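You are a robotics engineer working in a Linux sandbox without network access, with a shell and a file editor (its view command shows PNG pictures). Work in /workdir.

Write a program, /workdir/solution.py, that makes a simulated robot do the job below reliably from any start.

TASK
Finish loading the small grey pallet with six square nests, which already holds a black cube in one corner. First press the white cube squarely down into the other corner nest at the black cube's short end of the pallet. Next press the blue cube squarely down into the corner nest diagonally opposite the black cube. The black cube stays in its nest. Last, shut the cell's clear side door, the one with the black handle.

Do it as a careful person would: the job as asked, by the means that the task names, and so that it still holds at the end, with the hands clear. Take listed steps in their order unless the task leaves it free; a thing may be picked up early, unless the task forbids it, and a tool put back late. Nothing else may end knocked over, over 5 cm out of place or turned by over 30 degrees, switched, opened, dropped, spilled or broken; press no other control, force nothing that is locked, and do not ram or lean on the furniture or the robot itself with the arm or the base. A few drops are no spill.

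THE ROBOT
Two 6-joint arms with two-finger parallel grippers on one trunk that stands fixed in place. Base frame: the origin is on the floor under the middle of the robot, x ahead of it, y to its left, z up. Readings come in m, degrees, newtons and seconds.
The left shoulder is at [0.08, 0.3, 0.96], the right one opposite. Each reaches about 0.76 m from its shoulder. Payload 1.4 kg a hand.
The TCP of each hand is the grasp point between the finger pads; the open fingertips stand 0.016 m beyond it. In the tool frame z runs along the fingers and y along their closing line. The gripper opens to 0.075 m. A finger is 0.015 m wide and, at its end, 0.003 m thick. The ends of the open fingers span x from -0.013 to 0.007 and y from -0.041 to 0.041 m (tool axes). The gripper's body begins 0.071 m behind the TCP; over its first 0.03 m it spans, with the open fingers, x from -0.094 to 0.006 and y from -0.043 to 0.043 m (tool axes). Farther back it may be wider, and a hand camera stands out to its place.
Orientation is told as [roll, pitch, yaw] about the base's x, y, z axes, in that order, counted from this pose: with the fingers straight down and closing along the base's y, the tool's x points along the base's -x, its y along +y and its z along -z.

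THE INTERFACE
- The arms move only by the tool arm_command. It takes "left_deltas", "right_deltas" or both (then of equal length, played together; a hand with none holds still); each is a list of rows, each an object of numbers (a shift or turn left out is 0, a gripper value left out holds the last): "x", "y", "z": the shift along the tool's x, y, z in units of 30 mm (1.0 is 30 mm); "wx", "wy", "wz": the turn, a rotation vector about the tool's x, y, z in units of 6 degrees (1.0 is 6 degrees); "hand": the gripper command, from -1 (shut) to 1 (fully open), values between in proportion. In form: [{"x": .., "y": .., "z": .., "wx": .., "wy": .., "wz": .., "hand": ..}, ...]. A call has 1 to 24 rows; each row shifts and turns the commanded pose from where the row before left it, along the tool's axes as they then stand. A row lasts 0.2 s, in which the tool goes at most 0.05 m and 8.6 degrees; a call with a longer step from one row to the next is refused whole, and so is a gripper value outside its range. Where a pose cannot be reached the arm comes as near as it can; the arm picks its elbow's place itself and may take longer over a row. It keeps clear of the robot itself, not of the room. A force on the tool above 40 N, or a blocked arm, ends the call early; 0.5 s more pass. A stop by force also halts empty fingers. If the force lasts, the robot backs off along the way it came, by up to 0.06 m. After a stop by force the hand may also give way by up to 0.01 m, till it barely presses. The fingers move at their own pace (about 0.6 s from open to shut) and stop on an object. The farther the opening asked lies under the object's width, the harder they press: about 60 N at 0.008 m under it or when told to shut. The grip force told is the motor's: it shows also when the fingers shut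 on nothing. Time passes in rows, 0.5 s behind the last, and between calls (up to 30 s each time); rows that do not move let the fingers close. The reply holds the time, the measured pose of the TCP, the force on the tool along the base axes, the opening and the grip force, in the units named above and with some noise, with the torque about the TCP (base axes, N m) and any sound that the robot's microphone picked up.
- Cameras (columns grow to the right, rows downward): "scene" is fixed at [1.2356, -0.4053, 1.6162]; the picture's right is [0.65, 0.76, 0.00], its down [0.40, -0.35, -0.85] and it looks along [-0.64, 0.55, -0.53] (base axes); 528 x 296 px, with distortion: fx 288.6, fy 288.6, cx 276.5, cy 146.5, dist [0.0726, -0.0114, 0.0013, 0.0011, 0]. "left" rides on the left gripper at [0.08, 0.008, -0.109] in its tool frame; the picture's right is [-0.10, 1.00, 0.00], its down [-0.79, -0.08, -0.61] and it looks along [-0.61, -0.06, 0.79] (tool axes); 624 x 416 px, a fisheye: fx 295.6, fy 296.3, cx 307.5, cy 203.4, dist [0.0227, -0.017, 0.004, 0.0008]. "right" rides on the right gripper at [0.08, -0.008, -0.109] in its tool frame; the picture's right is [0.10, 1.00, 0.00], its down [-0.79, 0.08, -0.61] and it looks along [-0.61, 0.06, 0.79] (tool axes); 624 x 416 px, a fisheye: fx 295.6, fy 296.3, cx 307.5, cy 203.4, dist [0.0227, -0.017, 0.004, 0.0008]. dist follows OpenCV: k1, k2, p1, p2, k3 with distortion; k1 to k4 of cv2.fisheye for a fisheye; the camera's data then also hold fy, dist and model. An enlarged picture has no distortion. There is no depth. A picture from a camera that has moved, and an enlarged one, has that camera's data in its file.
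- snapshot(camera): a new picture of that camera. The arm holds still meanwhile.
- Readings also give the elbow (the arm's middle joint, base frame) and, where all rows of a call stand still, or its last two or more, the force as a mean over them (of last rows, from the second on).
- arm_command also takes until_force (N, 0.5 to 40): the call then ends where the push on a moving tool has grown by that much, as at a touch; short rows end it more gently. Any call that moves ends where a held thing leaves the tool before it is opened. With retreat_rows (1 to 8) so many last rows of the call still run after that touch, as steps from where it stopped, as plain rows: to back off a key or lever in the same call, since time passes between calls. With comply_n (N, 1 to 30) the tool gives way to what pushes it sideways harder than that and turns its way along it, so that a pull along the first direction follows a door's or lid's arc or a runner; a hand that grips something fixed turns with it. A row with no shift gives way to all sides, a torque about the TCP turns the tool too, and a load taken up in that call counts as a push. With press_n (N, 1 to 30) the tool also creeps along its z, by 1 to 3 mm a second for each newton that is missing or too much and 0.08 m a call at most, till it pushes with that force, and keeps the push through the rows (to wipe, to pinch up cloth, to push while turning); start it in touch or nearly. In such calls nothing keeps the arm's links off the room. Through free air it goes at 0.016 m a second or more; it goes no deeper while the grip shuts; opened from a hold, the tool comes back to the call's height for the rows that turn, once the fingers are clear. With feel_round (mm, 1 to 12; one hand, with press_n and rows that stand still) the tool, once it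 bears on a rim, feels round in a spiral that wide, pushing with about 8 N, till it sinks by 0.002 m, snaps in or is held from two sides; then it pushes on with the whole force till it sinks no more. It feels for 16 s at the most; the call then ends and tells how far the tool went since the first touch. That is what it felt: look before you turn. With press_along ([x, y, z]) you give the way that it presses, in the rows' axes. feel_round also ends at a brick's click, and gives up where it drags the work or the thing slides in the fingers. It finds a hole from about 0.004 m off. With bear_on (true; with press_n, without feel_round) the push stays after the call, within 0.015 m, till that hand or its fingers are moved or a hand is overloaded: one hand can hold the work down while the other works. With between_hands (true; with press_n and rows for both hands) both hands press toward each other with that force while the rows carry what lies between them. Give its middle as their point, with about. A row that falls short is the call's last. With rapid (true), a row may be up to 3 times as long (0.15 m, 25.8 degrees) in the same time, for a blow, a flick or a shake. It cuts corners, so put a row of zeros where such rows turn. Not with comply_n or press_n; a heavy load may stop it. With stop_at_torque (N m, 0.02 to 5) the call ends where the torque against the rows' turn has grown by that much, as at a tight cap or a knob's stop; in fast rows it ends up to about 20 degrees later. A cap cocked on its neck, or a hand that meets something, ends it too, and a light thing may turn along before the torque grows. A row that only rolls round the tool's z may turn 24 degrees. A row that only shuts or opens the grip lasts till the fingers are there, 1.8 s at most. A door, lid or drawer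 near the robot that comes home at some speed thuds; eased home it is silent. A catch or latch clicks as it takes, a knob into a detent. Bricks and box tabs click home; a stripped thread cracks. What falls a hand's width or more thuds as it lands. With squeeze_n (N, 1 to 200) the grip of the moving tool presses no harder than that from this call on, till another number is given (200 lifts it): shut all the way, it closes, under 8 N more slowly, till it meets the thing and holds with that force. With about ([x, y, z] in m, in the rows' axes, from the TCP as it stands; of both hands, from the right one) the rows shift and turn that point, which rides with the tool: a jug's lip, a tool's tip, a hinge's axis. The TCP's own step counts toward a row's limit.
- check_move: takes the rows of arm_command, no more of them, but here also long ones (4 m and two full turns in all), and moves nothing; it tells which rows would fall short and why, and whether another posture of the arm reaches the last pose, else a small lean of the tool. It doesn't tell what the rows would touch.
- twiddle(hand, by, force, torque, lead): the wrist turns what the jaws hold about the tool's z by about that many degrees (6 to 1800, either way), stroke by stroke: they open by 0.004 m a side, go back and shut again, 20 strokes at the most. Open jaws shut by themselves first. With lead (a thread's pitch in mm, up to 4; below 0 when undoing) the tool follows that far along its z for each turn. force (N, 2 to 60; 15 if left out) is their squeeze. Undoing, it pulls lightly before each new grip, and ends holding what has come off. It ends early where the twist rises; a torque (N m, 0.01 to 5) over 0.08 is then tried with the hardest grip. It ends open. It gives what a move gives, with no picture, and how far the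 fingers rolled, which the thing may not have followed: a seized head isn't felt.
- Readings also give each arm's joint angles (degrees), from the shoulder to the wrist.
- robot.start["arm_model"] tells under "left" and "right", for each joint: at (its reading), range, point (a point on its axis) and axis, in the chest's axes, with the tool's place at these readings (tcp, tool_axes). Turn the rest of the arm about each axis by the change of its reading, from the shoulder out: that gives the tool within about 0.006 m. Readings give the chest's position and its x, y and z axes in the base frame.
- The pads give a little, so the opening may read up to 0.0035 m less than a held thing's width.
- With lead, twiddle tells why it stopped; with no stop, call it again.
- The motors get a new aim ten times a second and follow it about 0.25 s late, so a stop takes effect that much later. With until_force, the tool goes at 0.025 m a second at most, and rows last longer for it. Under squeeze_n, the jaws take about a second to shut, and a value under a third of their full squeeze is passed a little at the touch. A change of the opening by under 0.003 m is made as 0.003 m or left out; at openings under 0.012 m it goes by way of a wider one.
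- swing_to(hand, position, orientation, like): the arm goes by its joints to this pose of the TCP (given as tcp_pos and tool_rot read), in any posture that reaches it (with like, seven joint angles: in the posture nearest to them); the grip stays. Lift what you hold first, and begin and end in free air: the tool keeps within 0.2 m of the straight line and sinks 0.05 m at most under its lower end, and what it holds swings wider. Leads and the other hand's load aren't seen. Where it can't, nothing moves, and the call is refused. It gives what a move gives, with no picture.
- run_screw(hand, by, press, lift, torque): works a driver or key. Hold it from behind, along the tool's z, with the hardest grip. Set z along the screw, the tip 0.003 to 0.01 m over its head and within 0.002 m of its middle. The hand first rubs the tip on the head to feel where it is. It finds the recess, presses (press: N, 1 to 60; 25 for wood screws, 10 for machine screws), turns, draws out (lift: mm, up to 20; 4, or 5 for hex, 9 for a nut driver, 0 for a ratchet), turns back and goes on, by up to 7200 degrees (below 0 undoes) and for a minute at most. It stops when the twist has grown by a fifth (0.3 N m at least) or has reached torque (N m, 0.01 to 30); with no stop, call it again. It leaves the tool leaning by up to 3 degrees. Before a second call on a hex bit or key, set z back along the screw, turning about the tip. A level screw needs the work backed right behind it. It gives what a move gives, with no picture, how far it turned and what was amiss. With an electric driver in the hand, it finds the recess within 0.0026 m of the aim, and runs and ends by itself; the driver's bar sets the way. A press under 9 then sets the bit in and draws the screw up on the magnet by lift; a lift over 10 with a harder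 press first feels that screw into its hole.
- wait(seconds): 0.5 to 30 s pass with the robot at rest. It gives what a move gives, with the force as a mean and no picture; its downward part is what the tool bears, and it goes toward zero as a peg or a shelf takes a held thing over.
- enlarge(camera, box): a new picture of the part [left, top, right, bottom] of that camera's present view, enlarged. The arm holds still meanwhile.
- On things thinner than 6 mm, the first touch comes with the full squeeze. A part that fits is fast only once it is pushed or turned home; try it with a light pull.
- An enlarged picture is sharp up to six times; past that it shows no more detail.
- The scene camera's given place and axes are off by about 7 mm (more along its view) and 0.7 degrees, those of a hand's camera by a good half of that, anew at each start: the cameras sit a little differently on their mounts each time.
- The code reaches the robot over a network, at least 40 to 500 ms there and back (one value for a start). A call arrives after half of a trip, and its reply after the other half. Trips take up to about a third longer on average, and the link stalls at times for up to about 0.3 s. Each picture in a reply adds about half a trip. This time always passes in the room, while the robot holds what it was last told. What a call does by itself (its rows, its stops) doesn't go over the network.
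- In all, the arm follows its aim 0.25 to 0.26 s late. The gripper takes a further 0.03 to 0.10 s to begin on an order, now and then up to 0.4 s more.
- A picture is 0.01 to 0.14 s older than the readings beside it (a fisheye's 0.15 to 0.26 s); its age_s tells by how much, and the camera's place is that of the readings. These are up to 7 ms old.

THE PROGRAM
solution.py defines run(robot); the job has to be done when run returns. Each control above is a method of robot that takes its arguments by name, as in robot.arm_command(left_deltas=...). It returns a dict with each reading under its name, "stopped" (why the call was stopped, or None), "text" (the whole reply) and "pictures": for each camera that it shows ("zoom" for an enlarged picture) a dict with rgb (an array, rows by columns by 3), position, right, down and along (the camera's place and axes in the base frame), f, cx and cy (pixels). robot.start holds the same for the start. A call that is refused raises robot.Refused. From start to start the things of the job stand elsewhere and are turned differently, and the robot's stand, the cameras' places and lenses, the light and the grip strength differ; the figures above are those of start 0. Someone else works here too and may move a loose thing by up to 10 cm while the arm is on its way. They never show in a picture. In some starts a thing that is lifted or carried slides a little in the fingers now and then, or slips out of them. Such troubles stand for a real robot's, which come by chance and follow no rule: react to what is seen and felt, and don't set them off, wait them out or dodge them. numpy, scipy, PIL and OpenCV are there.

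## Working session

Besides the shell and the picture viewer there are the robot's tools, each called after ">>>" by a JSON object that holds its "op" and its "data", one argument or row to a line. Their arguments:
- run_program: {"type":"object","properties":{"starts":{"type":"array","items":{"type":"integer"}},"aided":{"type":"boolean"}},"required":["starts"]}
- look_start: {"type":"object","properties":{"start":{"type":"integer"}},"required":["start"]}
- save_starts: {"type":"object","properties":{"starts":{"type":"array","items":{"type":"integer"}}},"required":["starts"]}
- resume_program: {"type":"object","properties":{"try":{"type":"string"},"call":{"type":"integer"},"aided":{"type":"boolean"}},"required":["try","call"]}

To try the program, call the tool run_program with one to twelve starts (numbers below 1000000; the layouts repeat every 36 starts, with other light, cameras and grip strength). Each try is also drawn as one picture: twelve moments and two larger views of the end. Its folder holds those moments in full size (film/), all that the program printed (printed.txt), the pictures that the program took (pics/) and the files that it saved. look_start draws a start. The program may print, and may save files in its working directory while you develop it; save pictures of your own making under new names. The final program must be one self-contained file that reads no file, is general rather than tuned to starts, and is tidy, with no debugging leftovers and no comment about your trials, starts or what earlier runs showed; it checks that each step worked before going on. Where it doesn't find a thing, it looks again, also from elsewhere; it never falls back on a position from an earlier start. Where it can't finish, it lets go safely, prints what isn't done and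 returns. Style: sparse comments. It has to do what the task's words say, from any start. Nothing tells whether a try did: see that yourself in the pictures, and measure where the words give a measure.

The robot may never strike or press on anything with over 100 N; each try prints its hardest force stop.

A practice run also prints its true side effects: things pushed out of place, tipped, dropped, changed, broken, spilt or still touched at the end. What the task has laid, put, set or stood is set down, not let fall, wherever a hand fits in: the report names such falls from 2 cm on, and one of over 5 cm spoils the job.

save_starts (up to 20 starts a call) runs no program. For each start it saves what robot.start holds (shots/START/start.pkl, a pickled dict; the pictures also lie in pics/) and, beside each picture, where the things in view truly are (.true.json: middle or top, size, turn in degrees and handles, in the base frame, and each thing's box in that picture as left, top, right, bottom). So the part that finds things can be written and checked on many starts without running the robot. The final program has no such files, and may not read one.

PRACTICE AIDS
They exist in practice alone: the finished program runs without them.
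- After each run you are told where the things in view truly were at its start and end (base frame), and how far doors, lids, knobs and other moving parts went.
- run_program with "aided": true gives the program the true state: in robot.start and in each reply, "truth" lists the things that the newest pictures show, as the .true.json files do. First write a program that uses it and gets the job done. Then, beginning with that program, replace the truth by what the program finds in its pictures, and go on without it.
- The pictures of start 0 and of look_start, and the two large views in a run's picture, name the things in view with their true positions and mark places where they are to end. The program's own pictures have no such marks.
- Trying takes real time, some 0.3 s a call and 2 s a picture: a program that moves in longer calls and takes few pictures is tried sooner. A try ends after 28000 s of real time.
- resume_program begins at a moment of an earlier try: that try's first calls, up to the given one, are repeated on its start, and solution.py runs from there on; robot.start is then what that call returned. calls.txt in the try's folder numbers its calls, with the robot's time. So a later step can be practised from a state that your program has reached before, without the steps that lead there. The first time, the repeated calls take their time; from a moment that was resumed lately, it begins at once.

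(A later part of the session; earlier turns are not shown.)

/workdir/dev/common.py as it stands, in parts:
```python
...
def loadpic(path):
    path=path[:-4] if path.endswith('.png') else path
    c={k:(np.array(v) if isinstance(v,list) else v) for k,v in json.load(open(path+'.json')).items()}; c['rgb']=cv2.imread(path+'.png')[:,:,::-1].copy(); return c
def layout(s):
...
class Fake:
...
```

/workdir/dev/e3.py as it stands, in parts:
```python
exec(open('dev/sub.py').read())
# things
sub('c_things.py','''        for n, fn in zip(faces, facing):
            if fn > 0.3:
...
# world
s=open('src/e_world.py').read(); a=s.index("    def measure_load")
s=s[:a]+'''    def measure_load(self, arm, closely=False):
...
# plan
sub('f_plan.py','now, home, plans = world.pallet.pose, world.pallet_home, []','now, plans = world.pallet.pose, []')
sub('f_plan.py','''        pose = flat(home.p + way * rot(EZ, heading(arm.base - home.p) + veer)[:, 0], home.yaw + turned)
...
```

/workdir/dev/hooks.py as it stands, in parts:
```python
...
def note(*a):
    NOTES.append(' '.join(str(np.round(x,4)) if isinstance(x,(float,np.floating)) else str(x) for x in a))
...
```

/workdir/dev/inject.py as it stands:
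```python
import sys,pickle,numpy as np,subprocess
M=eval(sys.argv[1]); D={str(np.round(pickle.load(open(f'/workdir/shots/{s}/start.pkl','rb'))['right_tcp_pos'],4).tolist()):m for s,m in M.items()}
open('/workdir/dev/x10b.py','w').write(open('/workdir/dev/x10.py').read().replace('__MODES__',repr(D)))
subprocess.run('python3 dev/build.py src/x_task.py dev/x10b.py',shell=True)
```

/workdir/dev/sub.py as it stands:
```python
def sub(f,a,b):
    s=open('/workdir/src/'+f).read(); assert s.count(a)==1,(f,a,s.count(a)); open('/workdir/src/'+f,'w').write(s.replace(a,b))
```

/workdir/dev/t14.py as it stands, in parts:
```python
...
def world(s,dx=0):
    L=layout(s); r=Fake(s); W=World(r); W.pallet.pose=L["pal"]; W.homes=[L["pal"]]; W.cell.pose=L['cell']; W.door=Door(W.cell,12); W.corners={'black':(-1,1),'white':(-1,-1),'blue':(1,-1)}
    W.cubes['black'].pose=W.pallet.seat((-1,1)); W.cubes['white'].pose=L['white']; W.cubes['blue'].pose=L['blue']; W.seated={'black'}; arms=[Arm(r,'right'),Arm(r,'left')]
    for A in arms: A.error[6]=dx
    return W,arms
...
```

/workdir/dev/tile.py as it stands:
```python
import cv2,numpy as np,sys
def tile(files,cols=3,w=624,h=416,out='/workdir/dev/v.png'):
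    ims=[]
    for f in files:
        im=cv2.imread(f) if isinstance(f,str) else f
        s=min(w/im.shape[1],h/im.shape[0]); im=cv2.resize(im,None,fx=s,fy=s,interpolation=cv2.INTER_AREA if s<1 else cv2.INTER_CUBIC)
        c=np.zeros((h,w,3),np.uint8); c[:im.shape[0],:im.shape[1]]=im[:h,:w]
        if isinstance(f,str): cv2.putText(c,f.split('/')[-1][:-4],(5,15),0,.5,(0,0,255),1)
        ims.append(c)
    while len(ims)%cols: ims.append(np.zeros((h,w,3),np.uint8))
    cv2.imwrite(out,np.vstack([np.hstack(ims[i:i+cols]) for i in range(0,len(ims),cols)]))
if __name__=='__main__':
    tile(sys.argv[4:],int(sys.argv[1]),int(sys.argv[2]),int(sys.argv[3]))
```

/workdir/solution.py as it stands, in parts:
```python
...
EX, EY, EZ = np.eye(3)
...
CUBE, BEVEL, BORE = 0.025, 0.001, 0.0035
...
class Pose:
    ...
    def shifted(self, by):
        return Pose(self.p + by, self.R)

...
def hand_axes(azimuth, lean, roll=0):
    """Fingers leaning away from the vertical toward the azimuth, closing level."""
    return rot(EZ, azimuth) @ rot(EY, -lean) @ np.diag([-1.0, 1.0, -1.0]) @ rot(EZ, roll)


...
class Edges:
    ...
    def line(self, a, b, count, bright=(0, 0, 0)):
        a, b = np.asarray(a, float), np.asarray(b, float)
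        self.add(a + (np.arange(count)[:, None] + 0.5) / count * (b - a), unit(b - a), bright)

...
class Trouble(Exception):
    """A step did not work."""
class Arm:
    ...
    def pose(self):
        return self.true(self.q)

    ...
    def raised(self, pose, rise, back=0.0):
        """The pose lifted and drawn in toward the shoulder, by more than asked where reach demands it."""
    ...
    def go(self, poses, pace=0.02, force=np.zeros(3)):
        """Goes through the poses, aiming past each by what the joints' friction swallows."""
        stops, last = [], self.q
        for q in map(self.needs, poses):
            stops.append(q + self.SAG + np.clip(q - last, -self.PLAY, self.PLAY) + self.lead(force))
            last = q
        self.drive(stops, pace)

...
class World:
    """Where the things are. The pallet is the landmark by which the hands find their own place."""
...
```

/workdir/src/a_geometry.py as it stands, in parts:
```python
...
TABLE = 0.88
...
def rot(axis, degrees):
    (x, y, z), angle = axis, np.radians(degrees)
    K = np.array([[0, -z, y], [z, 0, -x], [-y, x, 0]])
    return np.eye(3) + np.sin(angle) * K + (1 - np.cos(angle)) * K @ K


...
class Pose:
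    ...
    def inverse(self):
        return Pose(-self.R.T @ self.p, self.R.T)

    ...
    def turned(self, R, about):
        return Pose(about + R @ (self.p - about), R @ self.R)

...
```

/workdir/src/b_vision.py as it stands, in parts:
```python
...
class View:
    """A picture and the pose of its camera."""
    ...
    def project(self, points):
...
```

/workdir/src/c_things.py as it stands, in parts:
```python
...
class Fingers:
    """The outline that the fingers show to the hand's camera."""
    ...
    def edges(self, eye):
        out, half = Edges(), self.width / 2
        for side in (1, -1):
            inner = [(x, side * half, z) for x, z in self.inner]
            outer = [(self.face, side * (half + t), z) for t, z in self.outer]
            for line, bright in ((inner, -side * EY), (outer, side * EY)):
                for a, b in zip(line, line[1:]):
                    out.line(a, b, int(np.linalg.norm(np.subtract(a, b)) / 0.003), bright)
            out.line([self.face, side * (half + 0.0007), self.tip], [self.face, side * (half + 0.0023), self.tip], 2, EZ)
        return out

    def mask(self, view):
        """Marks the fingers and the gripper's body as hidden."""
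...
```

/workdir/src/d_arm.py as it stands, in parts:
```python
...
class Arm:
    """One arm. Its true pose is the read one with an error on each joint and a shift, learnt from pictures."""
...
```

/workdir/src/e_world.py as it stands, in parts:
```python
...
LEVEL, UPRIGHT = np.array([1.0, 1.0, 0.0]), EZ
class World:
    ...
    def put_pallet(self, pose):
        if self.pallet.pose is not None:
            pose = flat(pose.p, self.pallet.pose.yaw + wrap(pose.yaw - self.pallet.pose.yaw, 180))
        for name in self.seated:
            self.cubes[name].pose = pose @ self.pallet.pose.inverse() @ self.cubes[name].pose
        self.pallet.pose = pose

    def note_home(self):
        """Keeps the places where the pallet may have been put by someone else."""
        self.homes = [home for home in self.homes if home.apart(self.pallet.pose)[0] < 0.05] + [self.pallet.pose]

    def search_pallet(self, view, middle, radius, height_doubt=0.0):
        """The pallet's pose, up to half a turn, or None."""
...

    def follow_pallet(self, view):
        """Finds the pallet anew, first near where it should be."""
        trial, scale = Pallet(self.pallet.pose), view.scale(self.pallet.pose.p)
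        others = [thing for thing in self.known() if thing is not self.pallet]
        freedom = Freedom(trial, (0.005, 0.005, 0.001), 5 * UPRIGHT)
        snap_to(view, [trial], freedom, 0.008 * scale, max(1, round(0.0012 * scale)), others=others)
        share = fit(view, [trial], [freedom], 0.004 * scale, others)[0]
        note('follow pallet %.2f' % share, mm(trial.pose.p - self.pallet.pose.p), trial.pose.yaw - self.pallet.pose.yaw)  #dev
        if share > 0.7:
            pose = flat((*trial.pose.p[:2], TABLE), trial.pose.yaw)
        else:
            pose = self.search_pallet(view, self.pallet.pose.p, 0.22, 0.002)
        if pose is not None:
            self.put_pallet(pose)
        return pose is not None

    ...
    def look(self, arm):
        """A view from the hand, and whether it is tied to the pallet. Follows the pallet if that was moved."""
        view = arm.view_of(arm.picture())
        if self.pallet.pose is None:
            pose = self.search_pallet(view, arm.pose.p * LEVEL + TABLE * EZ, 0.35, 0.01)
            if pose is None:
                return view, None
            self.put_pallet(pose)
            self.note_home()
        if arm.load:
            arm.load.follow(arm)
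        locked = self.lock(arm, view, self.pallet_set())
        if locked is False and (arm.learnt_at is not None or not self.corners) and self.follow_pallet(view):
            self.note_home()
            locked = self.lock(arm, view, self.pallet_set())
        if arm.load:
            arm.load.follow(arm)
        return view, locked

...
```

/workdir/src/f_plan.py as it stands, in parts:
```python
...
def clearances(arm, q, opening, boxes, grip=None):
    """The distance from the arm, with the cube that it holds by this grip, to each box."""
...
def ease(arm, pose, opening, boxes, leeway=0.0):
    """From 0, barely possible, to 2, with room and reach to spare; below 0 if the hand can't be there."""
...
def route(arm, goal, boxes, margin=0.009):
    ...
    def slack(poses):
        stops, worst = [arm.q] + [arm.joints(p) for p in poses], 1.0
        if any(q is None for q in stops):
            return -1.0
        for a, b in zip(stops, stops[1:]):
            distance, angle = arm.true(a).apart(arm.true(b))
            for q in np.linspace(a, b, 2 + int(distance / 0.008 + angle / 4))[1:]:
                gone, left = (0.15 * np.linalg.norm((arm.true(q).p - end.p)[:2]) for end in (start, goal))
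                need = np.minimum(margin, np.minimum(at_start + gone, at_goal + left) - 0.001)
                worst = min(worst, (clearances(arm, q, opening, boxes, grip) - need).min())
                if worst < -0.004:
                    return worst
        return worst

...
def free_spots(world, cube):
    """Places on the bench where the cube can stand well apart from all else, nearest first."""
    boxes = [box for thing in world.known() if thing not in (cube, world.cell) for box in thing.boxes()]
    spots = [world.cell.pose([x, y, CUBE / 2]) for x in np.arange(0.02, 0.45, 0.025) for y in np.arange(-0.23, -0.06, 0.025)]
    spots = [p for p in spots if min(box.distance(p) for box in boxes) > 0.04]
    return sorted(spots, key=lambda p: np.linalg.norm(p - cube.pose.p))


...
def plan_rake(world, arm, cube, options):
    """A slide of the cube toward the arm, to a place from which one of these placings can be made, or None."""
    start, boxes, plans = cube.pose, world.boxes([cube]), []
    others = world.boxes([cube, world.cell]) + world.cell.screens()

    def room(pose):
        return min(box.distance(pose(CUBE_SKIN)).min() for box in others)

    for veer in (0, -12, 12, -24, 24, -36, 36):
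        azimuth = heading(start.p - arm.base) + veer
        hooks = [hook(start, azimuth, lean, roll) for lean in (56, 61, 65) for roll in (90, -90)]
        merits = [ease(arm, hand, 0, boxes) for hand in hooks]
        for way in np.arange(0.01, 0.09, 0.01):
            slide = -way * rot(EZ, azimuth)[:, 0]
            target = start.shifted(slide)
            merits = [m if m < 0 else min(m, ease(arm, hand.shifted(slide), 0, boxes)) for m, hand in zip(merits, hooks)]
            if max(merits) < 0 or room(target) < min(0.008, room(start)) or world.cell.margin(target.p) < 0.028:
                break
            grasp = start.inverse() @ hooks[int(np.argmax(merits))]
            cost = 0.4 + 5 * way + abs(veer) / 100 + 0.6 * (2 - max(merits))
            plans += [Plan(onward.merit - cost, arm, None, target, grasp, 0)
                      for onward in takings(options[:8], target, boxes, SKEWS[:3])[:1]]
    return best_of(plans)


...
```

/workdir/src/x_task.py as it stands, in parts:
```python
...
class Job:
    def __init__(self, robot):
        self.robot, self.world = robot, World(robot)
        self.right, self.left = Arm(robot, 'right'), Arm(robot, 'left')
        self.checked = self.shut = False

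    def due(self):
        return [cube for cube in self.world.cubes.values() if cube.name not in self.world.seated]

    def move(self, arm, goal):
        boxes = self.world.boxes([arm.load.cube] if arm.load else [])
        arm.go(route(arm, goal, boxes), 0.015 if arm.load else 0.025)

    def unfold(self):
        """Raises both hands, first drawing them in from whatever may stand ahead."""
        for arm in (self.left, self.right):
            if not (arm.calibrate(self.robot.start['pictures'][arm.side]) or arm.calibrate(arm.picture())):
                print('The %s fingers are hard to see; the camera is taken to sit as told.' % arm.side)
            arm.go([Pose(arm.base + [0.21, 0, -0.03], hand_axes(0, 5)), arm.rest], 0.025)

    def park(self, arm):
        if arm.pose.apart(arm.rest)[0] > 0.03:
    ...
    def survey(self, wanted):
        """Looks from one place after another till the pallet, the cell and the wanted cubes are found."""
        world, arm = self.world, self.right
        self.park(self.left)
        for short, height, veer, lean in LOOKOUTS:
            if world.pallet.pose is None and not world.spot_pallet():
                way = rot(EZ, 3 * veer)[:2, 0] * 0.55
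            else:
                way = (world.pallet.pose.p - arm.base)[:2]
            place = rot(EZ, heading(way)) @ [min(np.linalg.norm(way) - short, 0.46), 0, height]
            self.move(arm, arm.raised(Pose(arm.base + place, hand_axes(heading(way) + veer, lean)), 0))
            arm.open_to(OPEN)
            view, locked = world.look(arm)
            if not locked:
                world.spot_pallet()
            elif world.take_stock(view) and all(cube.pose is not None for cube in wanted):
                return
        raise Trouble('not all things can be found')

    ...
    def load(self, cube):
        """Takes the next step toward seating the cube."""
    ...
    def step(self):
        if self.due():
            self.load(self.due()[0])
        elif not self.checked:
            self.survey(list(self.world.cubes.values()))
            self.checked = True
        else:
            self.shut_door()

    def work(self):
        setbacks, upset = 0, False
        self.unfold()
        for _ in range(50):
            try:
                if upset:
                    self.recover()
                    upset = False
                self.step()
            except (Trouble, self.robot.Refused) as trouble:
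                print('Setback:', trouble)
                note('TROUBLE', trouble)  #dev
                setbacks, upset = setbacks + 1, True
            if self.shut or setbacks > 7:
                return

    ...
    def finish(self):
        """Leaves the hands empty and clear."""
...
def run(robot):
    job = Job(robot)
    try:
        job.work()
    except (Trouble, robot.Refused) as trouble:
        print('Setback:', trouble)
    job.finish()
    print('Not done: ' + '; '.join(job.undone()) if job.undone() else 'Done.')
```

```bash
cd /workdir && sed -n '577p;1271p;1324p' solution.py && python3 - <<'E'
exec(open('dev/sub.py').read())
sub('c_things.py',"""            out.line([self.face, side * (half + 0.0007), self.tip], [self.face, side * (half + 0.0023), self.tip], 2, EZ)
""","""            out.line(*([self.face, side * (half + y), self.tip] for y in (0.0007, 0.0023)), 2, EZ)
""")
sub('f_plan.py',"""    spots = [world.cell.pose([x, y, CUBE / 2]) for x in np.arange(0.02, 0.45, 0.025) for y in np.arange(-0.23, -0.06, 0.025)]
""","""    spots = [world.cell.pose([x, y, CUBE / 2])
             for x in np.arange(0.02, 0.45, 0.025) for y in np.arange(-0.23, -0.06, 0.025)]
""")
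sub('f_plan.py',"""            merits = [m if m < 0 else min(m, ease(arm, hand.shifted(slide), 0, boxes)) for m, hand in zip(merits, hooks)]
""","""            merits = [merit if merit < 0 else min(merit, ease(arm, hand.shifted(slide), 0, boxes))
                      for merit, hand in zip(merits, hooks)]
""")
sub('f_plan.py',"worst = min(worst, (clearances(arm, q, opening, boxes, grip) - need).min())","worst = (clearances(arm, q, opening, boxes, grip) - need).min(initial=worst)")
sub('x_task.py',"self.checked = self.shut = False","self.unfolded = self.checked = self.shut = False")
sub('x_task.py',"""            arm.go([Pose(arm.base + [0.21, 0, -0.03], hand_axes(0, 5)), arm.rest], 0.025)
""","""            arm.go([Pose(arm.base + [0.21, 0, -0.03], hand_axes(0, 5)), arm.rest], 0.025)
        self.unfolded = True
""")
sub('x_task.py',"""        if self.due():
            self.load(self.due()[0])
""","""        if not self.unfolded:
            self.unfold()
        elif self.due():
            self.load(self.due()[0])
""")
sub('x_task.py',"""        setbacks, upset = 0, False
        self.unfold()
""","""        setbacks, upset = 0, False
""")
sub('x_task.py',"""    try:
        job.work()
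    except (Trouble, robot.Refused) as trouble:
        print('Setback:', trouble)
    job.finish()
""","""    job.work()
    job.finish()
""")
E
cat > dev/x11.py <<'E'
_spot=World.spot_pallet
_cnt=[0]
def spot(self):
    _cnt[0]+=1
    if _mode(self.robot)=='blind' or (_mode(self.robot)=='late' and _cnt[0]<2): note('TROUBLE injected scene'); return False
    return _spot(self)
World.spot_pallet=spot
MODES=__MODES__
def _mode(robot): return MODES.get(str(np.round(robot.start['right_tcp_pos'],4).tolist()))
_survey=Job.survey
def survey(self,wanted):
    if _mode(self.robot)=='noblue' and any(c.name=='blue' for c in wanted):
        self.world.search_cube=lambda *a: False
    return _survey(self,wanted)
Job.survey=survey
_sc=World.search_cube
def sc(self,view,cube,*a):
    if _mode(self.robot)=='noblue' and cube.name=='blue': return False
    return _sc(self,view,cube,*a)
World.search_cube=sc
_ins=Job.insert
def ins(self,arm,plan):
    if _mode(self.robot)=='stuck':
        self.move(arm, arm.raised(arm.pose, 0.02)); raise Trouble('injected: never goes in')
    return _ins(self,arm,plan)
Job.insert=ins
E
sed 's/x10.py/x11.py/' dev/inject.py > dev/inject2.py; python3 dev/inject2.py "{2:'blind',16:'blind',3:'noblue',12:'stuck'}"
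```

```text
            out.line([self.face, side * (half + 0.0007), self.tip], [self.face, side * (half + 0.0023), self.tip], 2, EZ)
    spots = [world.cell.pose([x, y, CUBE / 2]) for x in np.arange(0.02, 0.45, 0.025) for y in np.arange(-0.23, -0.06, 0.025)]
            merits = [m if m < 0 else min(m, ease(arm, hand.shifted(slide), 0, boxes)) for m, hand in zip(merits, hooks)]
1837 lines
```

>>> {"op": "run_program", "data": {
  "starts": [2,16,3,12]
}}

```text
start 2: the program ran to its end; ended at 244 s after 105 calls; force stops 0; side effects: none; picture: runs/035_start2/film.png
truly, at the start (base frame, m): cube middle [0.543, -0.218, 0.892], turned 13.0 degrees; pallet front left nest top [0.566, -0.298, 0.885], turned -45.0 degrees; cube middle [0.704, -0.477, 0.892], turned -10.0 degrees; pallet front right nest top [0.625, -0.358, 0.885], turned -45.0 degrees; clear guard door middle [0.797, 0.198, 1.258], turned to 12.0 degrees (shut 0.0, open 95.0); cube middle [0.595, -0.269, 0.897], turned -45.0 degrees; cube pallet middle [0.61, -0.313, 0.886], turned -45.0 degrees
truly, at the end (base frame, m): cube middle [0.543, -0.218, 0.892], turned 13.0 degrees; pallet front left nest top [0.566, -0.298, 0.885], turned -45.0 degrees; cube middle [0.704, -0.477, 0.892], turned -10.0 degrees; pallet front right nest top [0.625, -0.358, 0.885], turned -45.0 degrees; clear guard door middle [0.797, 0.198, 1.258], turned to 12.0 degrees (shut 0.0, open 95.0); cube middle [0.595, -0.269, 0.897], turned -45.0 degrees; cube pallet middle [0.61, -0.313, 0.886], turned -45.0 degrees
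truly, parts that move: clear guard door turns from 0 (shut) to 95 (open) degrees: 12 at the start, 12 to 12 on the way, 12 at the end; wavy rear clamp lever turns from 0 (shut) to 90 (open) degrees: -0 at the start, -0 to -0 on the way, -0 at the end; wavy front clamp lever turns from 0 (shut) to 90 (open) degrees: -0 at the start, -0 to -0 on the way, -0 at the end; spiral front clamp lever turns from 0 (shut) to 90 (open) degrees: -0 at the start, -0 to -0 on the way, -0 at the end; spiral rear clamp lever turns from 0 (shut) to 90 (open) degrees: -0 at the start, -0 to -0 on the way, -0 at the end
Setback: not all things can be found
Setback: not all things can be found
Setback: not all things can be found
Setback: not all things can be found
Setback: not all things can be found
Setback: not all things can be found
Setback: not all things can be found
Setback: not all things can be found
Not done: the white cube is not seen in its nest; the blue cube is not seen in its nest; the black cube is not seen in its nest; the door is not shut

start 16: the program ran to its end; ended at 432 s after 175 calls; force stops 0; side effects: none; picture: runs/035_start16/film.png
truly, at the start (base frame, m): cube middle [0.573, 0.192, 0.892], turned 172.0 degrees; pallet front left nest top [0.557, 0.064, 0.885], turned -45.0 degrees; cube middle [0.689, -0.089, 0.892], turned -81.0 degrees; pallet front right nest top [0.617, 0.004, 0.885], turned -45.0 degrees; clear guard door middle [0.797, 0.552, 1.258], turned to 12.0 degrees (shut 0.0, open 95.0); cube middle [0.587, 0.093, 0.897], turned -45.0 degrees; cube pallet middle [0.602, 0.049, 0.886], turned -45.0 degrees; pen middle [0.569, 0.068, 0.615], turned -49.0 degrees; wavy contour stand middle [0.794, 0.152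, 1.019], turned -90.0 degrees; wavy rear clamp lever middle [0.795, 0.181, 0.894], turned to -0.0 degrees (shut 0.0, open 90.0); spiral contour stand middle [0.829, 0.258, 1.029], turned -90.0 degrees; spiral rear clamp lever middle [0.831, 0.287, 0.894], turned to -0.0 degrees (shut 0.0, open 90.0); wavy front clamp lever middle [0.795, 0.11, 0.894], turned to -0.0 degrees (shut 0.0, open 90.0); spiral front clamp lever middle [0.831, 0.216, 0.894], turned to -0.0 degrees (shut 0.0, open 90.0)
truly, at the end (base frame, m): cube middle [0.559, 0.065, 0.897], turned 136.0 degrees; pallet front left nest top [0.558, 0.065, 0.885], turned -45.0 degrees; cube middle [0.62, 0.005, 0.897], turned -45.0 degrees; pallet front right nest top [0.618, 0.005, 0.885], turned -45.0 degrees; clear guard door middle [0.848, 0.489, 1.258], turned to -0.0 degrees (shut 0.0, open 95.0); cube middle [0.588, 0.094, 0.897], turned -45.0 degrees
truly, parts that move: clear guard door turns from 0 (shut) to 95 (open) degrees: 12 at the start, -0 to 12 on the way, -0 at the end; wavy rear clamp lever turns from 0 (shut) to 90 (open) degrees: -0 at the start, -0 to -0 on the way, -0 at the end; spiral rear clamp lever turns from 0 (shut) to 90 (open) degrees: -0 at the start, -0 to -0 on the way, -0 at the end; wavy front clamp lever turns from 0 (shut) to 90 (open) degrees: -0 at the start, -0 to -0 on the way, -0 at the end; spiral front clamp lever turns from 0 (shut) to 90 (open) degrees: -0 at the start, -0 to -0 on the way, -0 at the end; pen drawer slides from 0 (shut) to 400 (open) mm: 0 at the start, 0 to 0 on the way, 0 at the end; magazine front clamp lever turns from 0 (shut) to 90 (open) degrees: -0 at the start, -0 to -0 on the way, -0 at the end
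Setback: not all things can be found
Setback: the white cube sits askew in the fingers
Done.

start 3: the program ran to its end; ended at 250 s after 129 calls; force stops 0; side effects: none; picture: runs/035_start3/film.png
truly, at the start (base frame, m): cube middle [0.538, 0.001, 0.892], turned -102.0 degrees; pallet front left nest top [0.598, -0.092, 0.885], turned -45.0 degrees; cube middle [0.723, -0.276, 0.892], turned 73.0 degrees; pallet front right nest top [0.658, -0.151, 0.885], turned -45.0 degrees; clear guard door middle [0.797, 0.41, 1.258], turned to 12.0 degrees (shut 0.0, open 95.0); cube pallet middle [0.643, -0.107, 0.886], turned -45.0 degrees; cube middle [0.628, -0.062, 0.897], turned -45.0 degrees; pen middle [0.569, -0.074, 0.615], turned -49.0 degrees; pen drawer middle [0.698, -0.177, 0.64], slid to 0.0 (shut 0.0, open 0.4); sticky notes middle [0.735, -0.24, 0.614], turned -40.0 degrees
truly, at the end (base frame, m): cube middle [0.6, -0.091, 0.897], turned -45.0 degrees; pallet front left nest top [0.599, -0.092, 0.885], turned -45.0 degrees; cube middle [0.723, -0.276, 0.892], turned 73.0 degrees; pallet front right nest top [0.658, -0.151, 0.885], turned -45.0 degrees; clear guard door middle [0.797, 0.41, 1.258], turned to 12.0 degrees (shut 0.0, open 95.0)
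truly, parts that move: clear guard door turns from 0 (shut) to 95 (open) degrees: 12 at the start, 12 to 12 on the way, 12 at the end; pen drawer slides from 0 (shut) to 400 (open) mm: 0 at the start, 0 to 0 on the way, 0 at the end; wavy front clamp lever turns from 0 (shut) to 90 (open) degrees: -0 at the start, -0 to -0 on the way, -0 at the end; wavy rear clamp lever turns from 0 (shut) to 90 (open) degrees: -0 at the start, -0 to -0 on the way, -0 at the end; spiral front clamp lever turns from 0 (shut) to 90 (open) degrees: -0 at the start, -0 to -0 on the way, -0 at the end; spiral rear clamp lever turns from 0 (shut) to 90 (open) degrees: -0 at the start, -0 to -0 on the way, -0 at the end
Setback: not all things can be found
Setback: not all things can be found
Setback: not all things can be found
Setback: not all things can be found
Setback: not all things can be found
Setback: not all things can be found
Setback: not all things can be found
Setback: not all things can be found
Not done: the blue cube is not seen in its nest; the door is not shut

start 12: the program ran to its end; ended at 359 s after 187 calls; force stops 0; side effects: none; picture: runs/035_start12/film.png
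truly, at the start (base frame, m): cube middle [0.561, 0.011, 0.892], turned 144.0 degrees; pallet front left nest top [0.607, -0.083, 0.885], turned -45.0 degrees; cube middle [0.732, -0.265, 0.892], turned 25.0 degrees; pallet front right nest top [0.667, -0.142, 0.885], turned -45.0 degrees; clear guard door middle [0.797, 0.41, 1.258], turned to 12.0 degrees (shut 0.0, open 95.0); cube pallet middle [0.652, -0.098, 0.886], turned -45.0 degrees; cube middle [0.637, -0.053, 0.897], turned -45.0 degrees; pen middle [0.569, -0.074, 0.615], turned -49.0 degrees; pen drawer middle [0.698, -0.177, 0.64], slid to 0.0 (shut 0.0, open 0.4)
truly, at the end (base frame, m): cube middle [0.537, 0.004, 0.892], turned 104.0 degrees; pallet front left nest top [0.607, -0.083, 0.885], turned -45.0 degrees; cube middle [0.732, -0.265, 0.892], turned 25.0 degrees; pallet front right nest top [0.667, -0.142, 0.885], turned -45.0 degrees; clear guard door middle [0.797, 0.41, 1.258], turned to 12.0 degrees (shut 0.0, open 95.0)
truly, parts that move: clear guard door turns from 0 (shut) to 95 (open) degrees: 12 at the start, 12 to 12 on the way, 12 at the end; pen drawer slides from 0 (shut) to 400 (open) mm: 0 at the start, 0 to 0 on the way, 0 at the end; wavy front clamp lever turns from 0 (shut) to 90 (open) degrees: -0 at the start, -0 to -0 on the way, -0 at the end; wavy rear clamp lever turns from 0 (shut) to 90 (open) degrees: -0 at the start, -0 to -0 on the way, -0 at the end; spiral front clamp lever turns from 0 (shut) to 90 (open) degrees: -0 at the start, -0 to -0 on the way, -0 at the end
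Setback: injected: never goes in
Setback: injected: never goes in
Setback: injected: never goes in
Setback: injected: never goes in
Setback: injected: never goes in
Setback: injected: never goes in
Setback: injected: never goes in
Setback: injected: never goes in
Not done: the white cube is not seen in its nest; the blue cube is not seen in its nest; the door is not shut
```

```bash
cd /workdir && grep -v "colour\|  fit\|injected\|route" runs/035_start2/notes.txt | head -24 | cut -c1-170; echo; grep -v "colour\|  fit\|injected\|route" runs/035_start16/notes.txt | head -28 | cut -c1-170; ls runs/035_start2/pics | grep png | head -9 | tr '\n' ' '
```

```text
calibrate left 1.0 [ 3.1 -2.8  8.8] [0.1 0.  0.1] [0.4 0.4 0.4 0.5 0.5 1.  1.  1.  1.  1.  0.3]
calibrate right 0.95 [-2.4 -3.1  7.9] [-0.1  0.1  0.3] [0.4 0.4 0.4 0.4 0.3 0.9 0.9 0.9 1.  0.6 0.4]
  [4] snapshot right
search pallet [0.22 0.21 0.16 0.19 0.25 0.2  0.13 0.18] [ 652.4 -354.9  879.1] 140.3131
  [6] snapshot right
search pallet [0.12 0.16 0.12 0.12 0.14 0.09 0.11 0.15] [118.3 389.4 879.5] 7.2048
  [9] snapshot right
search pallet [0.3  0.26 0.13 0.11 0.19 0.17 0.09 0.08] [ 610.  -682.7  879.1] 138.5108
  [11] snapshot right
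search pallet [0.28 0.28 0.21 0.22 0.26 0.34 0.43 0.2 ] [ 644.3 -275.3  882.9] 51.92
  [13] snapshot right
search pallet [0.23 0.17 0.21 0.15 0.19 0.2  0.11 0.13] [ 616.6 -275.4  879.8] 43.6178
TROUBLE not all things can be found
  [17] snapshot right
search pallet [0.2  0.19 0.15 0.2  0.19 0.12 0.24 0.14] [ 650.4 -355.7  879.2] 140.0549
  [19] snapshot right
search pallet [0.12 0.16 0.15 0.14 0.11 0.12 0.11 0.19] [300.  248.2 879.8] 140.2724
  [22] snapshot right
search pallet [0.17 0.18 0.19 0.21 0.21 0.12 0.24 0.13] [ 609.7 -682.9  880.1] 138.9525
  [24] snapshot right
search pallet [0.31 0.26 0.19 0.25 0.17 0.35 0.35 0.19] [ 646.1 -276.3  881.9] 51.5382
  [26] snapshot right
search pallet [0.21 0.18 0.21 0.19 0.15 0.15 0.17 0.17] [ 617.7 -277.1  880. ] 47.714
TROUBLE not all things can be found

calibrate left 0.9625 [-4.5 -0.2 -3.1] [0.1 0.1 0.2] [0.4 0.4 0.5 0.9 1.  0.9 0.7 0.3 0.4 0.3 0.3]
calibrate right 0.9375 [-0.3  3.2  9. ] [-0. -0. -0.] [0.4 0.4 0.4 0.4 0.2 0.5 0.9 0.9 0.9 0.9 0.2]
  [4] snapshot right
search pallet [0.45 0.29 0.35 0.27 0.35 0.19 0.37 0.28] [599.8  35.6 875.1] 137.8113
  [6] snapshot right
search pallet [0.17 0.15 0.17 0.11 0.13 0.13 0.14 0.12] [150.7 321.9 880.3] 92.9904
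  [9] snapshot right
search pallet [0.24 0.18 0.23 0.17 0.15 0.21 0.15 0.18] [ 606.8 -497.9  879.5] 0.3819
  [11] snapshot right
search pallet [0.21 0.21 0.14 0.07 0.16 0.12 0.15 0.16] [ 655.  -379.1  880.4] 60.4947
  [13] snapshot right
search pallet [0.68 0.36 0.42 0.53 0.37 0.45 0.52 0.4 ] [607.7  44.2 879.4] 139.6983
  lock 0.83 d [  3.9 -13.4   0.1] [1.8 0.5 1.9] spread 12.0 4
black [0.44 0.71 0.   0.  ]
cell [0.   0.6  0.56 0.59 0.6  0.61 0.65 0.65 0.62] [572.2 209.1 880. ] -40.6935
TROUBLE not all things can be found
  [17] snapshot right
  lock 0.78 d [-2.8  3.5  0.6] [0.4 0.  0.5] spread 3.2 0.5
cell [0.   0.75 0.51 0.76 0.52 0.5  0.49 0.5  0.5 ] [577.1 209.3 880. ] -41.9474
== plan white 1.9 fetch ('left', 1.6, 51, (7, -35, 55))
  [20] snapshot left
  lock 0.43 d [-12.4 -11.7   1.8] [-0.6  0.3  0.6] spread 12.0 4
  [22] snapshot left
  lock 0.70 d [-15.4 -19.6   0.9] [-0.1  0.2  1.3] spread 12.0 4
door [0 0] 0.0 0.0 [232.  252.  243.5] 228.6667
  [24] snapshot left
  lock 0.71 d [-3.9 -3.1 -0.6] [ 0.3  0.  -0.1] spread 4.3 0.5
door [ 0.75 12.2 ] 1.0 12.209 [41. 46. 45.] 210.0
000_left.png 000_right.png 000_scene.png 005_right.png 008_right.png 012_right.png 015_right.png 017_right.png 022_right.png 
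```

```bash
cd /workdir && for f in runs/02[5-9]*/notes.txt runs/03[0-4]*/notes.txt; do awk '/snapshot right/{exit} /snapshot scene/{s++} /^search pallet/{n++; v=$3} END{printf "%d/%d%s ", s,n,v}' $f; done | tr ' ' '\n' | tr -d '[' | awk '{print substr($0,1,6)}' | sort | uniq -c | tr '\n' ';'; cat > dev/t45.py <<'E'
exec(open('/workdir/dev/common.py').read())
from multiprocessing import Pool
def one(a):
    run,f=a
    pic=loadpic(f); s=int(run.split('start')[1]); L=layout(s); W=World(None); v=View(pic); p0=v.pose
    arm=Arm(Fake(s),'right'); H=p0@arm.mount.inverse(); Fingers(H,.075).mask(v); out=[]
    uv=v.project(L['pal'].p)
    for tilt in (0,-3,3,-6,6):
        v.pose=p0.turned(rot(p0.R[:,0],tilt),H.p); NOTES.clear()
        pose=W.search_pallet(v,H.p*LEVEL+TABLE*EZ,.35,.01)
        sh=max(map(float,NOTES[-1].split('[')[1].split(']')[0].split()))
        out.append('%.2f%s'%(sh,'' if pose is None else '(%d)'%(np.linalg.norm(pose.p-L['pal'].p)*1e3)))
    return '%s %s uv%s '%(run[-8:],f[-13:-10],uv.round())+' '.join(out)
jobs=[]
for r in sorted(sum([glob.glob('/workdir/runs/%s*'%a) for a in sys.argv[2:]],[])):
    jobs+=[(r.split('/')[-1],f) for f in sorted(glob.glob(r+'/pics/*_right.png'))[1:1+int(sys.argv[1])]]
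with Pool(os.cpu_count()) as p: print('\n'.join(p.map(one,jobs)))
E
echo; python3 dev/t45.py 5 035_start2 035_start16; python3 dev/t45.py 1 033
```

```text
      1 0/0;     24 1/10.8;     49 1/10.9;
_start16 005 uv[347. 150.] 0.42 0.65(7) 0.33 0.32 0.32
_start16 008 uv[-73. -60.] 0.17 0.19 0.18 0.23 0.15
_start16 012 uv[923. -27.] 0.26 0.26 0.23 0.25 0.28
_start16 015 uv[400. 224.] 0.19 0.24 0.26 0.32 0.25
_start16 017 uv[239. 147.] 0.67(11) 0.50 0.44 0.27 0.34
5_start2 005 uv[82. 49.] 0.32 0.23 0.30 0.23 0.26
5_start2 008 uv[-378. -552.] 0.24 0.25 0.18 0.36 0.19
5_start2 012 uv[682.  48.] 0.31 0.29 0.26 0.32 0.30
5_start2 015 uv[163. 160.] 0.25 0.22 0.55 0.27 0.58
5_start2 017 uv[16. 17.] 0.21 0.25 0.25 0.21 0.29
start289 007 uv[286. 117.] 0.30 0.29 0.25 0.55 0.26
start296 007 uv[294. 118.] 0.28 0.26 0.86(1) 0.24 0.66(8)
start297 007 uv[279. 128.] 0.73(6) 0.36 0.42 0.24 0.35
start299 007 uv[271. 114.] 0.29 0.74(5) 0.29 0.52 0.32
start304 008 uv[287. 128.] 0.62(7) 0.46 0.44 0.29 0.31
start307 007 uv[274. 129.] 0.86(3) 0.28 0.57 0.27 0.33
start310 008 uv[277. 130.] 0.38 0.26 0.64(7) 0.26 0.52
start313 007 uv[287. 144.] 0.27 0.26 0.42 0.29 0.62(9)
start314 007 uv[280. 134.] 0.45 0.26 0.86(0) 0.23 0.36
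start316 007 uv[275.  99.] 0.57 0.89(1) 0.28 0.59 0.26
start322 007 uv[294. 108.] 0.88(1) 0.72(6) 0.32 0.44 0.26
start323 007 uv[271.  97.] 0.80(5) 0.29 0.81(4) 0.24 0.35
```

```bash
cd /workdir && python3 - <<'E'
exec(open('dev/sub.py').read())
sub('e_world.py',"""        if self.pallet.pose is None:
            pose = self.search_pallet(view, arm.pose.p * LEVEL + TABLE * EZ, 0.35, 0.01)
            if pose is None:
                return view, None
            self.put_pallet(pose)
            self.note_home()
        if arm.load:
""","""        if self.pallet.pose is None and not self.discover_pallet(view, arm.pose.p):
            return view, None
        if arm.load:
""")
sub('e_world.py',"""    def follow_pallet(self, view):
""","""    def discover_pallet(self, view, hand):
        \"\"\"Looks for the pallet in the view from a hand whose tilt is still uncertain.\"\"\"
        told = view.pose
        for tilt in sorted(np.arange(-6, 6.1, 1.5), key=abs):
            view.pose = told.turned(rot(told.R[:, 0], tilt), hand)
            pose = self.search_pallet(view, hand * LEVEL + TABLE * EZ, 0.35, 0.01)
            view.pose = told
            if pose is not None:
                self.put_pallet(pose)
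                self.note_home()
                return True
        return False

    def follow_pallet(self, view):
""")
sub('x_task.py',"way = rot(EZ, 3 * veer)[:2, 0] * 0.55","way = rot(EZ, veer)[:2, 0] * 0.55")
E
python3 dev/inject2.py "{2:'blind',16:'blind',25:'blind',22:'blind'}"
```

```text
1846 lines
```

>>> {"op": "run_program", "data": {
  "starts": [2,16,25,22]
}}

```text
start 2: the program ran to its end; ended at 429 s after 181 calls; force stops 0; side effects: none; picture: runs/036_start2/film.png
truly, at the start (base frame, m): cube middle [0.543, -0.218, 0.892], turned 13.0 degrees; pallet front left nest top [0.566, -0.298, 0.885], turned -45.0 degrees; cube middle [0.704, -0.477, 0.892], turned -10.0 degrees; pallet front right nest top [0.625, -0.358, 0.885], turned -45.0 degrees; clear guard door middle [0.797, 0.198, 1.258], turned to 12.0 degrees (shut 0.0, open 95.0); cube middle [0.595, -0.269, 0.897], turned -45.0 degrees; cube pallet middle [0.61, -0.313, 0.886], turned -45.0 degrees
truly, at the end (base frame, m): cube middle [0.567, -0.299, 0.897], turned 45.0 degrees; pallet front left nest top [0.566, -0.298, 0.885], turned -45.0 degrees; cube middle [0.626, -0.357, 0.897], turned 45.0 degrees; pallet front right nest top [0.625, -0.358, 0.885], turned -45.0 degrees; clear guard door middle [0.797, 0.198, 1.258], turned to 12.0 degrees (shut 0.0, open 95.0); cube middle [0.595, -0.269, 0.897], turned -45.0 degrees; cube pallet middle [0.61, -0.313, 0.886], turned -45.0 degrees
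truly, parts that move: clear guard door turns from 0 (shut) to 95 (open) degrees: 12 at the start, 12 to 12 on the way, 12 at the end; wavy front clamp lever turns from 0 (shut) to 90 (open) degrees: -0 at the start, -0 to -0 on the way, -0 at the end; wavy rear clamp lever turns from 0 (shut) to 90 (open) degrees: -0 at the start, -0 to -0 on the way, -0 at the end; spiral front clamp lever turns from 0 (shut) to 90 (open) degrees: -0 at the start, -0 to -0 on the way, -0 at the end; spiral rear clamp lever turns from 0 (shut) to 90 (open) degrees: -0 at the start, -0 to -0 on the way, -0 at the end; pen drawer slides from 0 (shut) to 400 (open) mm: 0 at the start, 0 to 0 on the way, 0 at the end; cube drawer slides from 0 (shut) to 400 (open) mm: 0 at the start, 0 to 0 on the way, 0 at the end
Setback: the door cannot be found
Setback: the door cannot be found
Setback: the door cannot be found
Setback: the door cannot be found
Setback: the door cannot be found
Setback: the door cannot be found
Setback: the door cannot be found
Setback: the door cannot be found
Not done: the door is not shut

start 16: the program ran to its end; ended at 290 s after 97 calls; force stops 0; side effects: none; picture: runs/036_start16/film.png
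truly, at the start (base frame, m): cube middle [0.573, 0.192, 0.892], turned 172.0 degrees; pallet front left nest top [0.557, 0.064, 0.885], turned -45.0 degrees; cube middle [0.689, -0.089, 0.892], turned -81.0 degrees; pallet front right nest top [0.617, 0.004, 0.885], turned -45.0 degrees; clear guard door middle [0.797, 0.552, 1.258], turned to 12.0 degrees (shut 0.0, open 95.0); cube middle [0.587, 0.093, 0.897], turned -45.0 degrees; cube pallet middle [0.602, 0.049, 0.886], turned -45.0 degrees; pen middle [0.569, 0.068, 0.615], turned -49.0 degrees; wavy contour stand middle [0.794, 0.152, 1.019], turned -90.0 degrees; wavy rear clamp lever middle [0.795, 0.181, 0.894], turned to -0.0 degrees (shut 0.0, open 90.0); spiral contour stand middle [0.829, 0.258, 1.029], turned -90.0 degrees; spiral rear clamp lever middle [0.831, 0.287, 0.894], turned to -0.0 degrees (shut 0.0, open 90.0); wavy front clamp lever middle [0.795, 0.11, 0.894], turned to -0.0 degrees (shut 0.0, open 90.0); spiral front clamp lever middle [0.831, 0.216, 0.894], turned to -0.0 degrees (shut 0.0, open 90.0)
truly, at the end (base frame, m): cube middle [0.573, 0.192, 0.892], turned 172.0 degrees; pallet front left nest top [0.557, 0.064, 0.885], turned -45.0 degrees; cube middle [0.689, -0.089, 0.892], turned -81.0 degrees; pallet front right nest top [0.617, 0.004, 0.885], turned -45.0 degrees; clear guard door middle [0.797, 0.552, 1.258], turned to 12.0 degrees (shut 0.0, open 95.0); cube middle [0.587, 0.093, 0.897], turned -45.0 degrees
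truly, parts that move: clear guard door turns from 0 (shut) to 95 (open) degrees: 12 at the start, 12 to 12 on the way, 12 at the end; wavy rear clamp lever turns from 0 (shut) to 90 (open) degrees: -0 at the start, -0 to -0 on the way, -0 at the end; spiral rear clamp lever turns from 0 (shut) to 90 (open) degrees: -0 at the start, -0 to -0 on the way, -0 at the end; wavy front clamp lever turns from 0 (shut) to 90 (open) degrees: -0 at the start, -0 to -0 on the way, -0 at the end; spiral front clamp lever turns from 0 (shut) to 90 (open) degrees: -0 at the start, -0 to -0 on the way, -0 at the end
Setback: not all things can be found
Setback: not all things can be found
Setback: not all things can be found
Setback: not all things can be found
Setback: not all things can be found
Setback: not all things can be found
Setback: not all things can be found
Setback: not all things can be found
Not done: the white cube is not seen in its nest; the blue cube is not seen in its nest; the door is not shut

start 25: the program ran to its end; ended at 380 s after 184 calls; force stops 0; side effects: none; picture: runs/036_start25/film.png
truly, at the start (base frame, m): cube middle [0.602, -0.013, 0.892], turned 42.0 degrees; pallet front left nest top [0.676, -0.085, 0.885], turned -45.0 degrees; cube middle [0.765, -0.27, 0.892], turned 95.0 degrees; pallet front right nest top [0.735, -0.144, 0.885], turned -45.0 degrees; clear guard door middle [0.868, 0.41, 1.258], turned to 12.0 degrees (shut 0.0, open 95.0); cube pallet middle [0.721, -0.1, 0.886], turned -45.0 degrees; cube middle [0.706, -0.055, 0.897], turned -45.0 degrees
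truly, at the end (base frame, m): cube middle [0.667, -0.073, 0.897], turned 26.0 degrees; pallet front left nest top [0.666, -0.073, 0.885], turned -62.0 degrees; cube middle [0.706, -0.147, 0.897], turned 118.0 degrees; pallet front right nest top [0.706, -0.147, 0.885], turned -62.0 degrees; clear guard door middle [0.868, 0.41, 1.258], turned to 12.0 degrees (shut 0.0, open 95.0)
truly, parts that move: clear guard door turns from 0 (shut) to 95 (open) degrees: 12 at the start, 12 to 12 on the way, 12 at the end; wavy front clamp lever turns from 0 (shut) to 90 (open) degrees: -0 at the start, -0 to -0 on the way, -0 at the end; wavy rear clamp lever turns from 0 (shut) to 90 (open) degrees: -0 at the start, -0 to -0 on the way, -0 at the end; spiral front clamp lever turns from 0 (shut) to 90 (open) degrees: -0 at the start, -0 to -0 on the way, -0 at the end; spiral rear clamp lever turns from 0 (shut) to 90 (open) degrees: -0 at the start, -0 to -0 on the way, -0 at the end; pen drawer slides from 0 (shut) to 400 (open) mm: 0 at the start, 0 to 0 on the way, 0 at the end; cube drawer slides from 0 (shut) to 400 (open) mm: 0 at the start, 0 to 0 on the way, 0 at the end
Setback: the door cannot be found
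Setback: the door cannot be found
Setback: the door cannot be found
Setback: the door cannot be found
Setback: the door cannot be found
Setback: the door cannot be found
Setback: the door cannot be found
Setback: the door cannot be found
Not done: the door is not shut

start 22: the program ran to its end; ended at 196 s after 101 calls; force stops 0; side effects: none; picture: runs/036_start22/film.png
truly, at the start (base frame, m): cube middle [0.542, 0.098, 0.892], turned -128.0 degrees; pallet front left nest top [0.616, -0.004, 0.885], turned -45.0 degrees; cube middle [0.74, -0.197, 0.892], turned -18.0 degrees; pallet front right nest top [0.675, -0.063, 0.885], turned -45.0 degrees; clear guard door middle [0.797, 0.481, 1.258], turned to 12.0 degrees (shut 0.0, open 95.0); cube pallet middle [0.66, -0.018, 0.886], turned -45.0 degrees; cube middle [0.646, 0.026, 0.897], turned -45.0 degrees; pen middle [0.569, -0.003, 0.615], turned -49.0 degrees; pen drawer middle [0.698, -0.106, 0.64], slid to 0.0 (shut 0.0, open 0.4)
truly, at the end (base frame, m): cube middle [0.618, -0.003, 0.897], turned -134.0 degrees; pallet front left nest top [0.617, -0.003, 0.885], turned -44.0 degrees; cube middle [0.678, -0.061, 0.897], turned 46.0 degrees; pallet front right nest top [0.677, -0.061, 0.885], turned -44.0 degrees; clear guard door middle [0.848, 0.418, 1.258], turned to -0.0 degrees (shut 0.0, open 95.0)
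truly, parts that move: clear guard door turns from 0 (shut) to 95 (open) degrees: 12 at the start, -0 to 12 on the way, -0 at the end; pen drawer slides from 0 (shut) to 400 (open) mm: 0 at the start, 0 to 0 on the way, 0 at the end; wavy front clamp lever turns from 0 (shut) to 90 (open) degrees: -0 at the start, -0 to -0 on the way, -0 at the end; wavy rear clamp lever turns from 0 (shut) to 90 (open) degrees: -0 at the start, -0 to -0 on the way, -0 at the end; spiral front clamp lever turns from 0 (shut) to 90 (open) degrees: -0 at the start, -0 to -0 on the way, -0 at the end; spiral rear clamp lever turns from 0 (shut) to 90 (open) degrees: -0 at the start, -0 to -0 on the way, -0 at the end; cube drawer slides from 0 (shut) to 400 (open) mm: 0 at the start, 0 to 0 on the way, 0 at the end
Done.
```

```bash
cd /workdir && for s in 2 25 16; do echo == $s; grep -v "colour\|  fit\|injected\|route\|snapshot right\|enlarge\|miss\|bores" runs/036_start$s/notes.txt | awk '/^search pallet/{sp=$0; next} {if(sp){print sp; sp=""}; print}' | awk '/snapshot left/{f=1} !f && /lock/ && ++k>1 && '$s'!=16 {next} {print}' | grep -v snapshot | head -$((s==16?16:21)) | cut -c1-140; done
```

```text
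== 2
calibrate left 1.0 [ 3.1 -2.8  8.8] [0.1 0.  0.1] [0.4 0.4 0.4 0.5 0.5 1.  1.  1.  1.  1.  0.3]
calibrate right 0.95 [-2.4 -3.1  7.9] [-0.1  0.1  0.3] [0.4 0.4 0.4 0.4 0.3 0.9 0.9 0.9 1.  0.6 0.4]
search pallet [0.42 0.7  0.38 0.42 0.23 0.21 0.23 0.17] [ 623.2 -303.1  878. ] 141.5435
  lock 0.87 d [  4.6 -11.1   1.2] [2.5 2.  1.6] spread 12.0 4
black [0.   0.79 0.   0.  ]
cell [0.   0.9  0.46 0.9  0.88 0.67 0.88 0.89 0.81] [ 571.8 -130.8  880. ] -38.8338
== plan white 2.0 direct ('right', 4.0, 41, (7, 0, 46))
width 24.2
press [-0.9 -0.2  7.9]
  seat white [-0.5 -0.6  0.2] [-0.2 -0.2 -0.2]
== plan blue 1.8 direct ('right', 3.0, 55, (7, 0, 46))
width 24.2
press [-7.1  1.2  6.8]
  seat blue [-0.4 -1.8  0.4] [-3.1  0.2  0. ]
cell [0.   0.5  0.8  0.52 0.77 0.78 0.7  0.78 0.79] [ 568.1 -133.   880. ] -38.8705
  lock 0.44 d [-13.6   1.3  -1.3] [-1.2 -0.4  1.1] spread 12.0 4
  lock 0.39 d [-14.3   2.9  -1.6] [-1.1  0.   1. ] spread 12.0 4
  lock 0.41 d [-10.8  -0.6  -0.4] [-1.3 -1.3  1.3] spread 12.0 4
  lock 0.44 d [-8.2  1.2  1.2] [-0.8 -0.5  0.4] spread 12.0 4
  lock 0.32 d [-12.3  -1.4   2.4] [-1.8  0.1  1.6] spread 12.0 4
TROUBLE the door cannot be found
== 25
calibrate left 0.975 [-3.  -2.4  2. ] [ 0.1  0.  -0. ] [0.4 0.4 0.5 0.3 1.  1.  1.  1.  0.3 0.3 0.3]
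calibrate right 0.9625 [-1.   0.6  6.1] [-0.1  0.  -0. ] [0.4 0.4 0.4 0.4 0.9 0.9 1.  1.  1.  0.5 0.4]
search pallet [0.77 0.43 0.45 0.52 0.38 0.46 0.49 0.61] [716.3 -87.6 880.3] 140.1886
  lock 0.81 d [ 3.7 -6.9 -4.2] [0.4 2.9 0.7] spread 12.0 4
black [0.   0.37 0.   0.  ]
cell [0.   0.79 0.79 0.79 0.88 0.85 0.84 0.84 0.83] [629.4  80.2 880. ] -39.9644
black [0.  0.7 0.  0. ]
cell [0.   0.63 0.61 0.68 0.61 0.75 0.73 0.76 0.76] [628.8  77.9 880. ] -39.588
== plan white 1.0 direct ('right', 2.7, 53, (7, 0, 46))
width 24.1
draw [-20.9  -6.8   0. ] -20.0
follow pallet 0.81 [ 3.7  0.3 -0.7] 3.2769
press [-4.7 -1.8  5.5]
  seat white [ 1.1 -1.1  0. ] [ 0.2  0.1 -2.5]
== plan blue 1.2 rake ('right', 2.6, 65, None)
raked [0. 0. 0.] -2.6238
== plan blue 1.2 direct ('right', 3.2, 55, (7, 0, 46))
width 24.1
press [-4.9 -1.   5.8]
  seat blue [ 0.5 -0.8  0.5] [ 1.4 -0.1  0.5]
cell [0.   0.59 0.93 0.48 0.95 0.96 0.93 0.95 0.95] [626.   75.7 880. ] -39.6496
== 16
calibrate left 0.9625 [-4.5 -0.2 -3.1] [0.1 0.1 0.2] [0.4 0.4 0.5 0.9 1.  0.9 0.7 0.3 0.4 0.3 0.3]
calibrate right 0.9375 [-0.3  3.2  9. ] [-0. -0. -0.] [0.4 0.4 0.4 0.4 0.2 0.5 0.9 0.9 0.9 0.9 0.2]
search pallet [0.61 0.38 0.4  0.34 0.42 0.44 0.37 0.29] [606.1  34.1 879.4] 142.6787
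  lock 0.61 d [-0.9 -8.7  7.9] [ 1.3 -3.6  0.2] spread 12.0 4
black [0.   0.26 0.3  0.  ]
cell [0.   0.37 0.36 0.36 0.4  0.35 0.37 0.39 0.38] [568.1 194.3 880. ] -37.7899
  lock 0.54 d [ -7.3  -5.8 -14.5] [-1.2  0.7  0.5] spread 4.6 0.6
follow pallet 0.24 [-2.7 -1.  -0.2] -2.4635
search pallet [0.23 0.27 0.29 0.25 0.18 0.22 0.18 0.16] [630.2  94.4 880.5] 48.6498
  lock 0.37 d [ -5.2  -5.  -15.9] [-0.8  0.7  0.2] spread 4.7 0.6
follow pallet 0.25 [ 3.1 -4.8  0.1] -3.2086
search pallet [0.2  0.21 0.26 0.26 0.22 0.22 0.22 0.21] [646.   26.5 879.5] 48.8855
  lock 0.54 d [ -3.1  -6.6 -13. ] [-1.   0.4  0.2] spread 4.5 0.6
follow pallet 0.23 [-4.9 -5.5 -0.5] -2.2707
search pallet [0.25 0.32 0.26 0.3  0.27 0.21 0.2  0.14] [597.4  59.5 879.9] 47.816
  lock 0.46 d [ -7.1  -5.5 -14.5] [-0.9  0.6  0.4] spread 4.8 0.6
```

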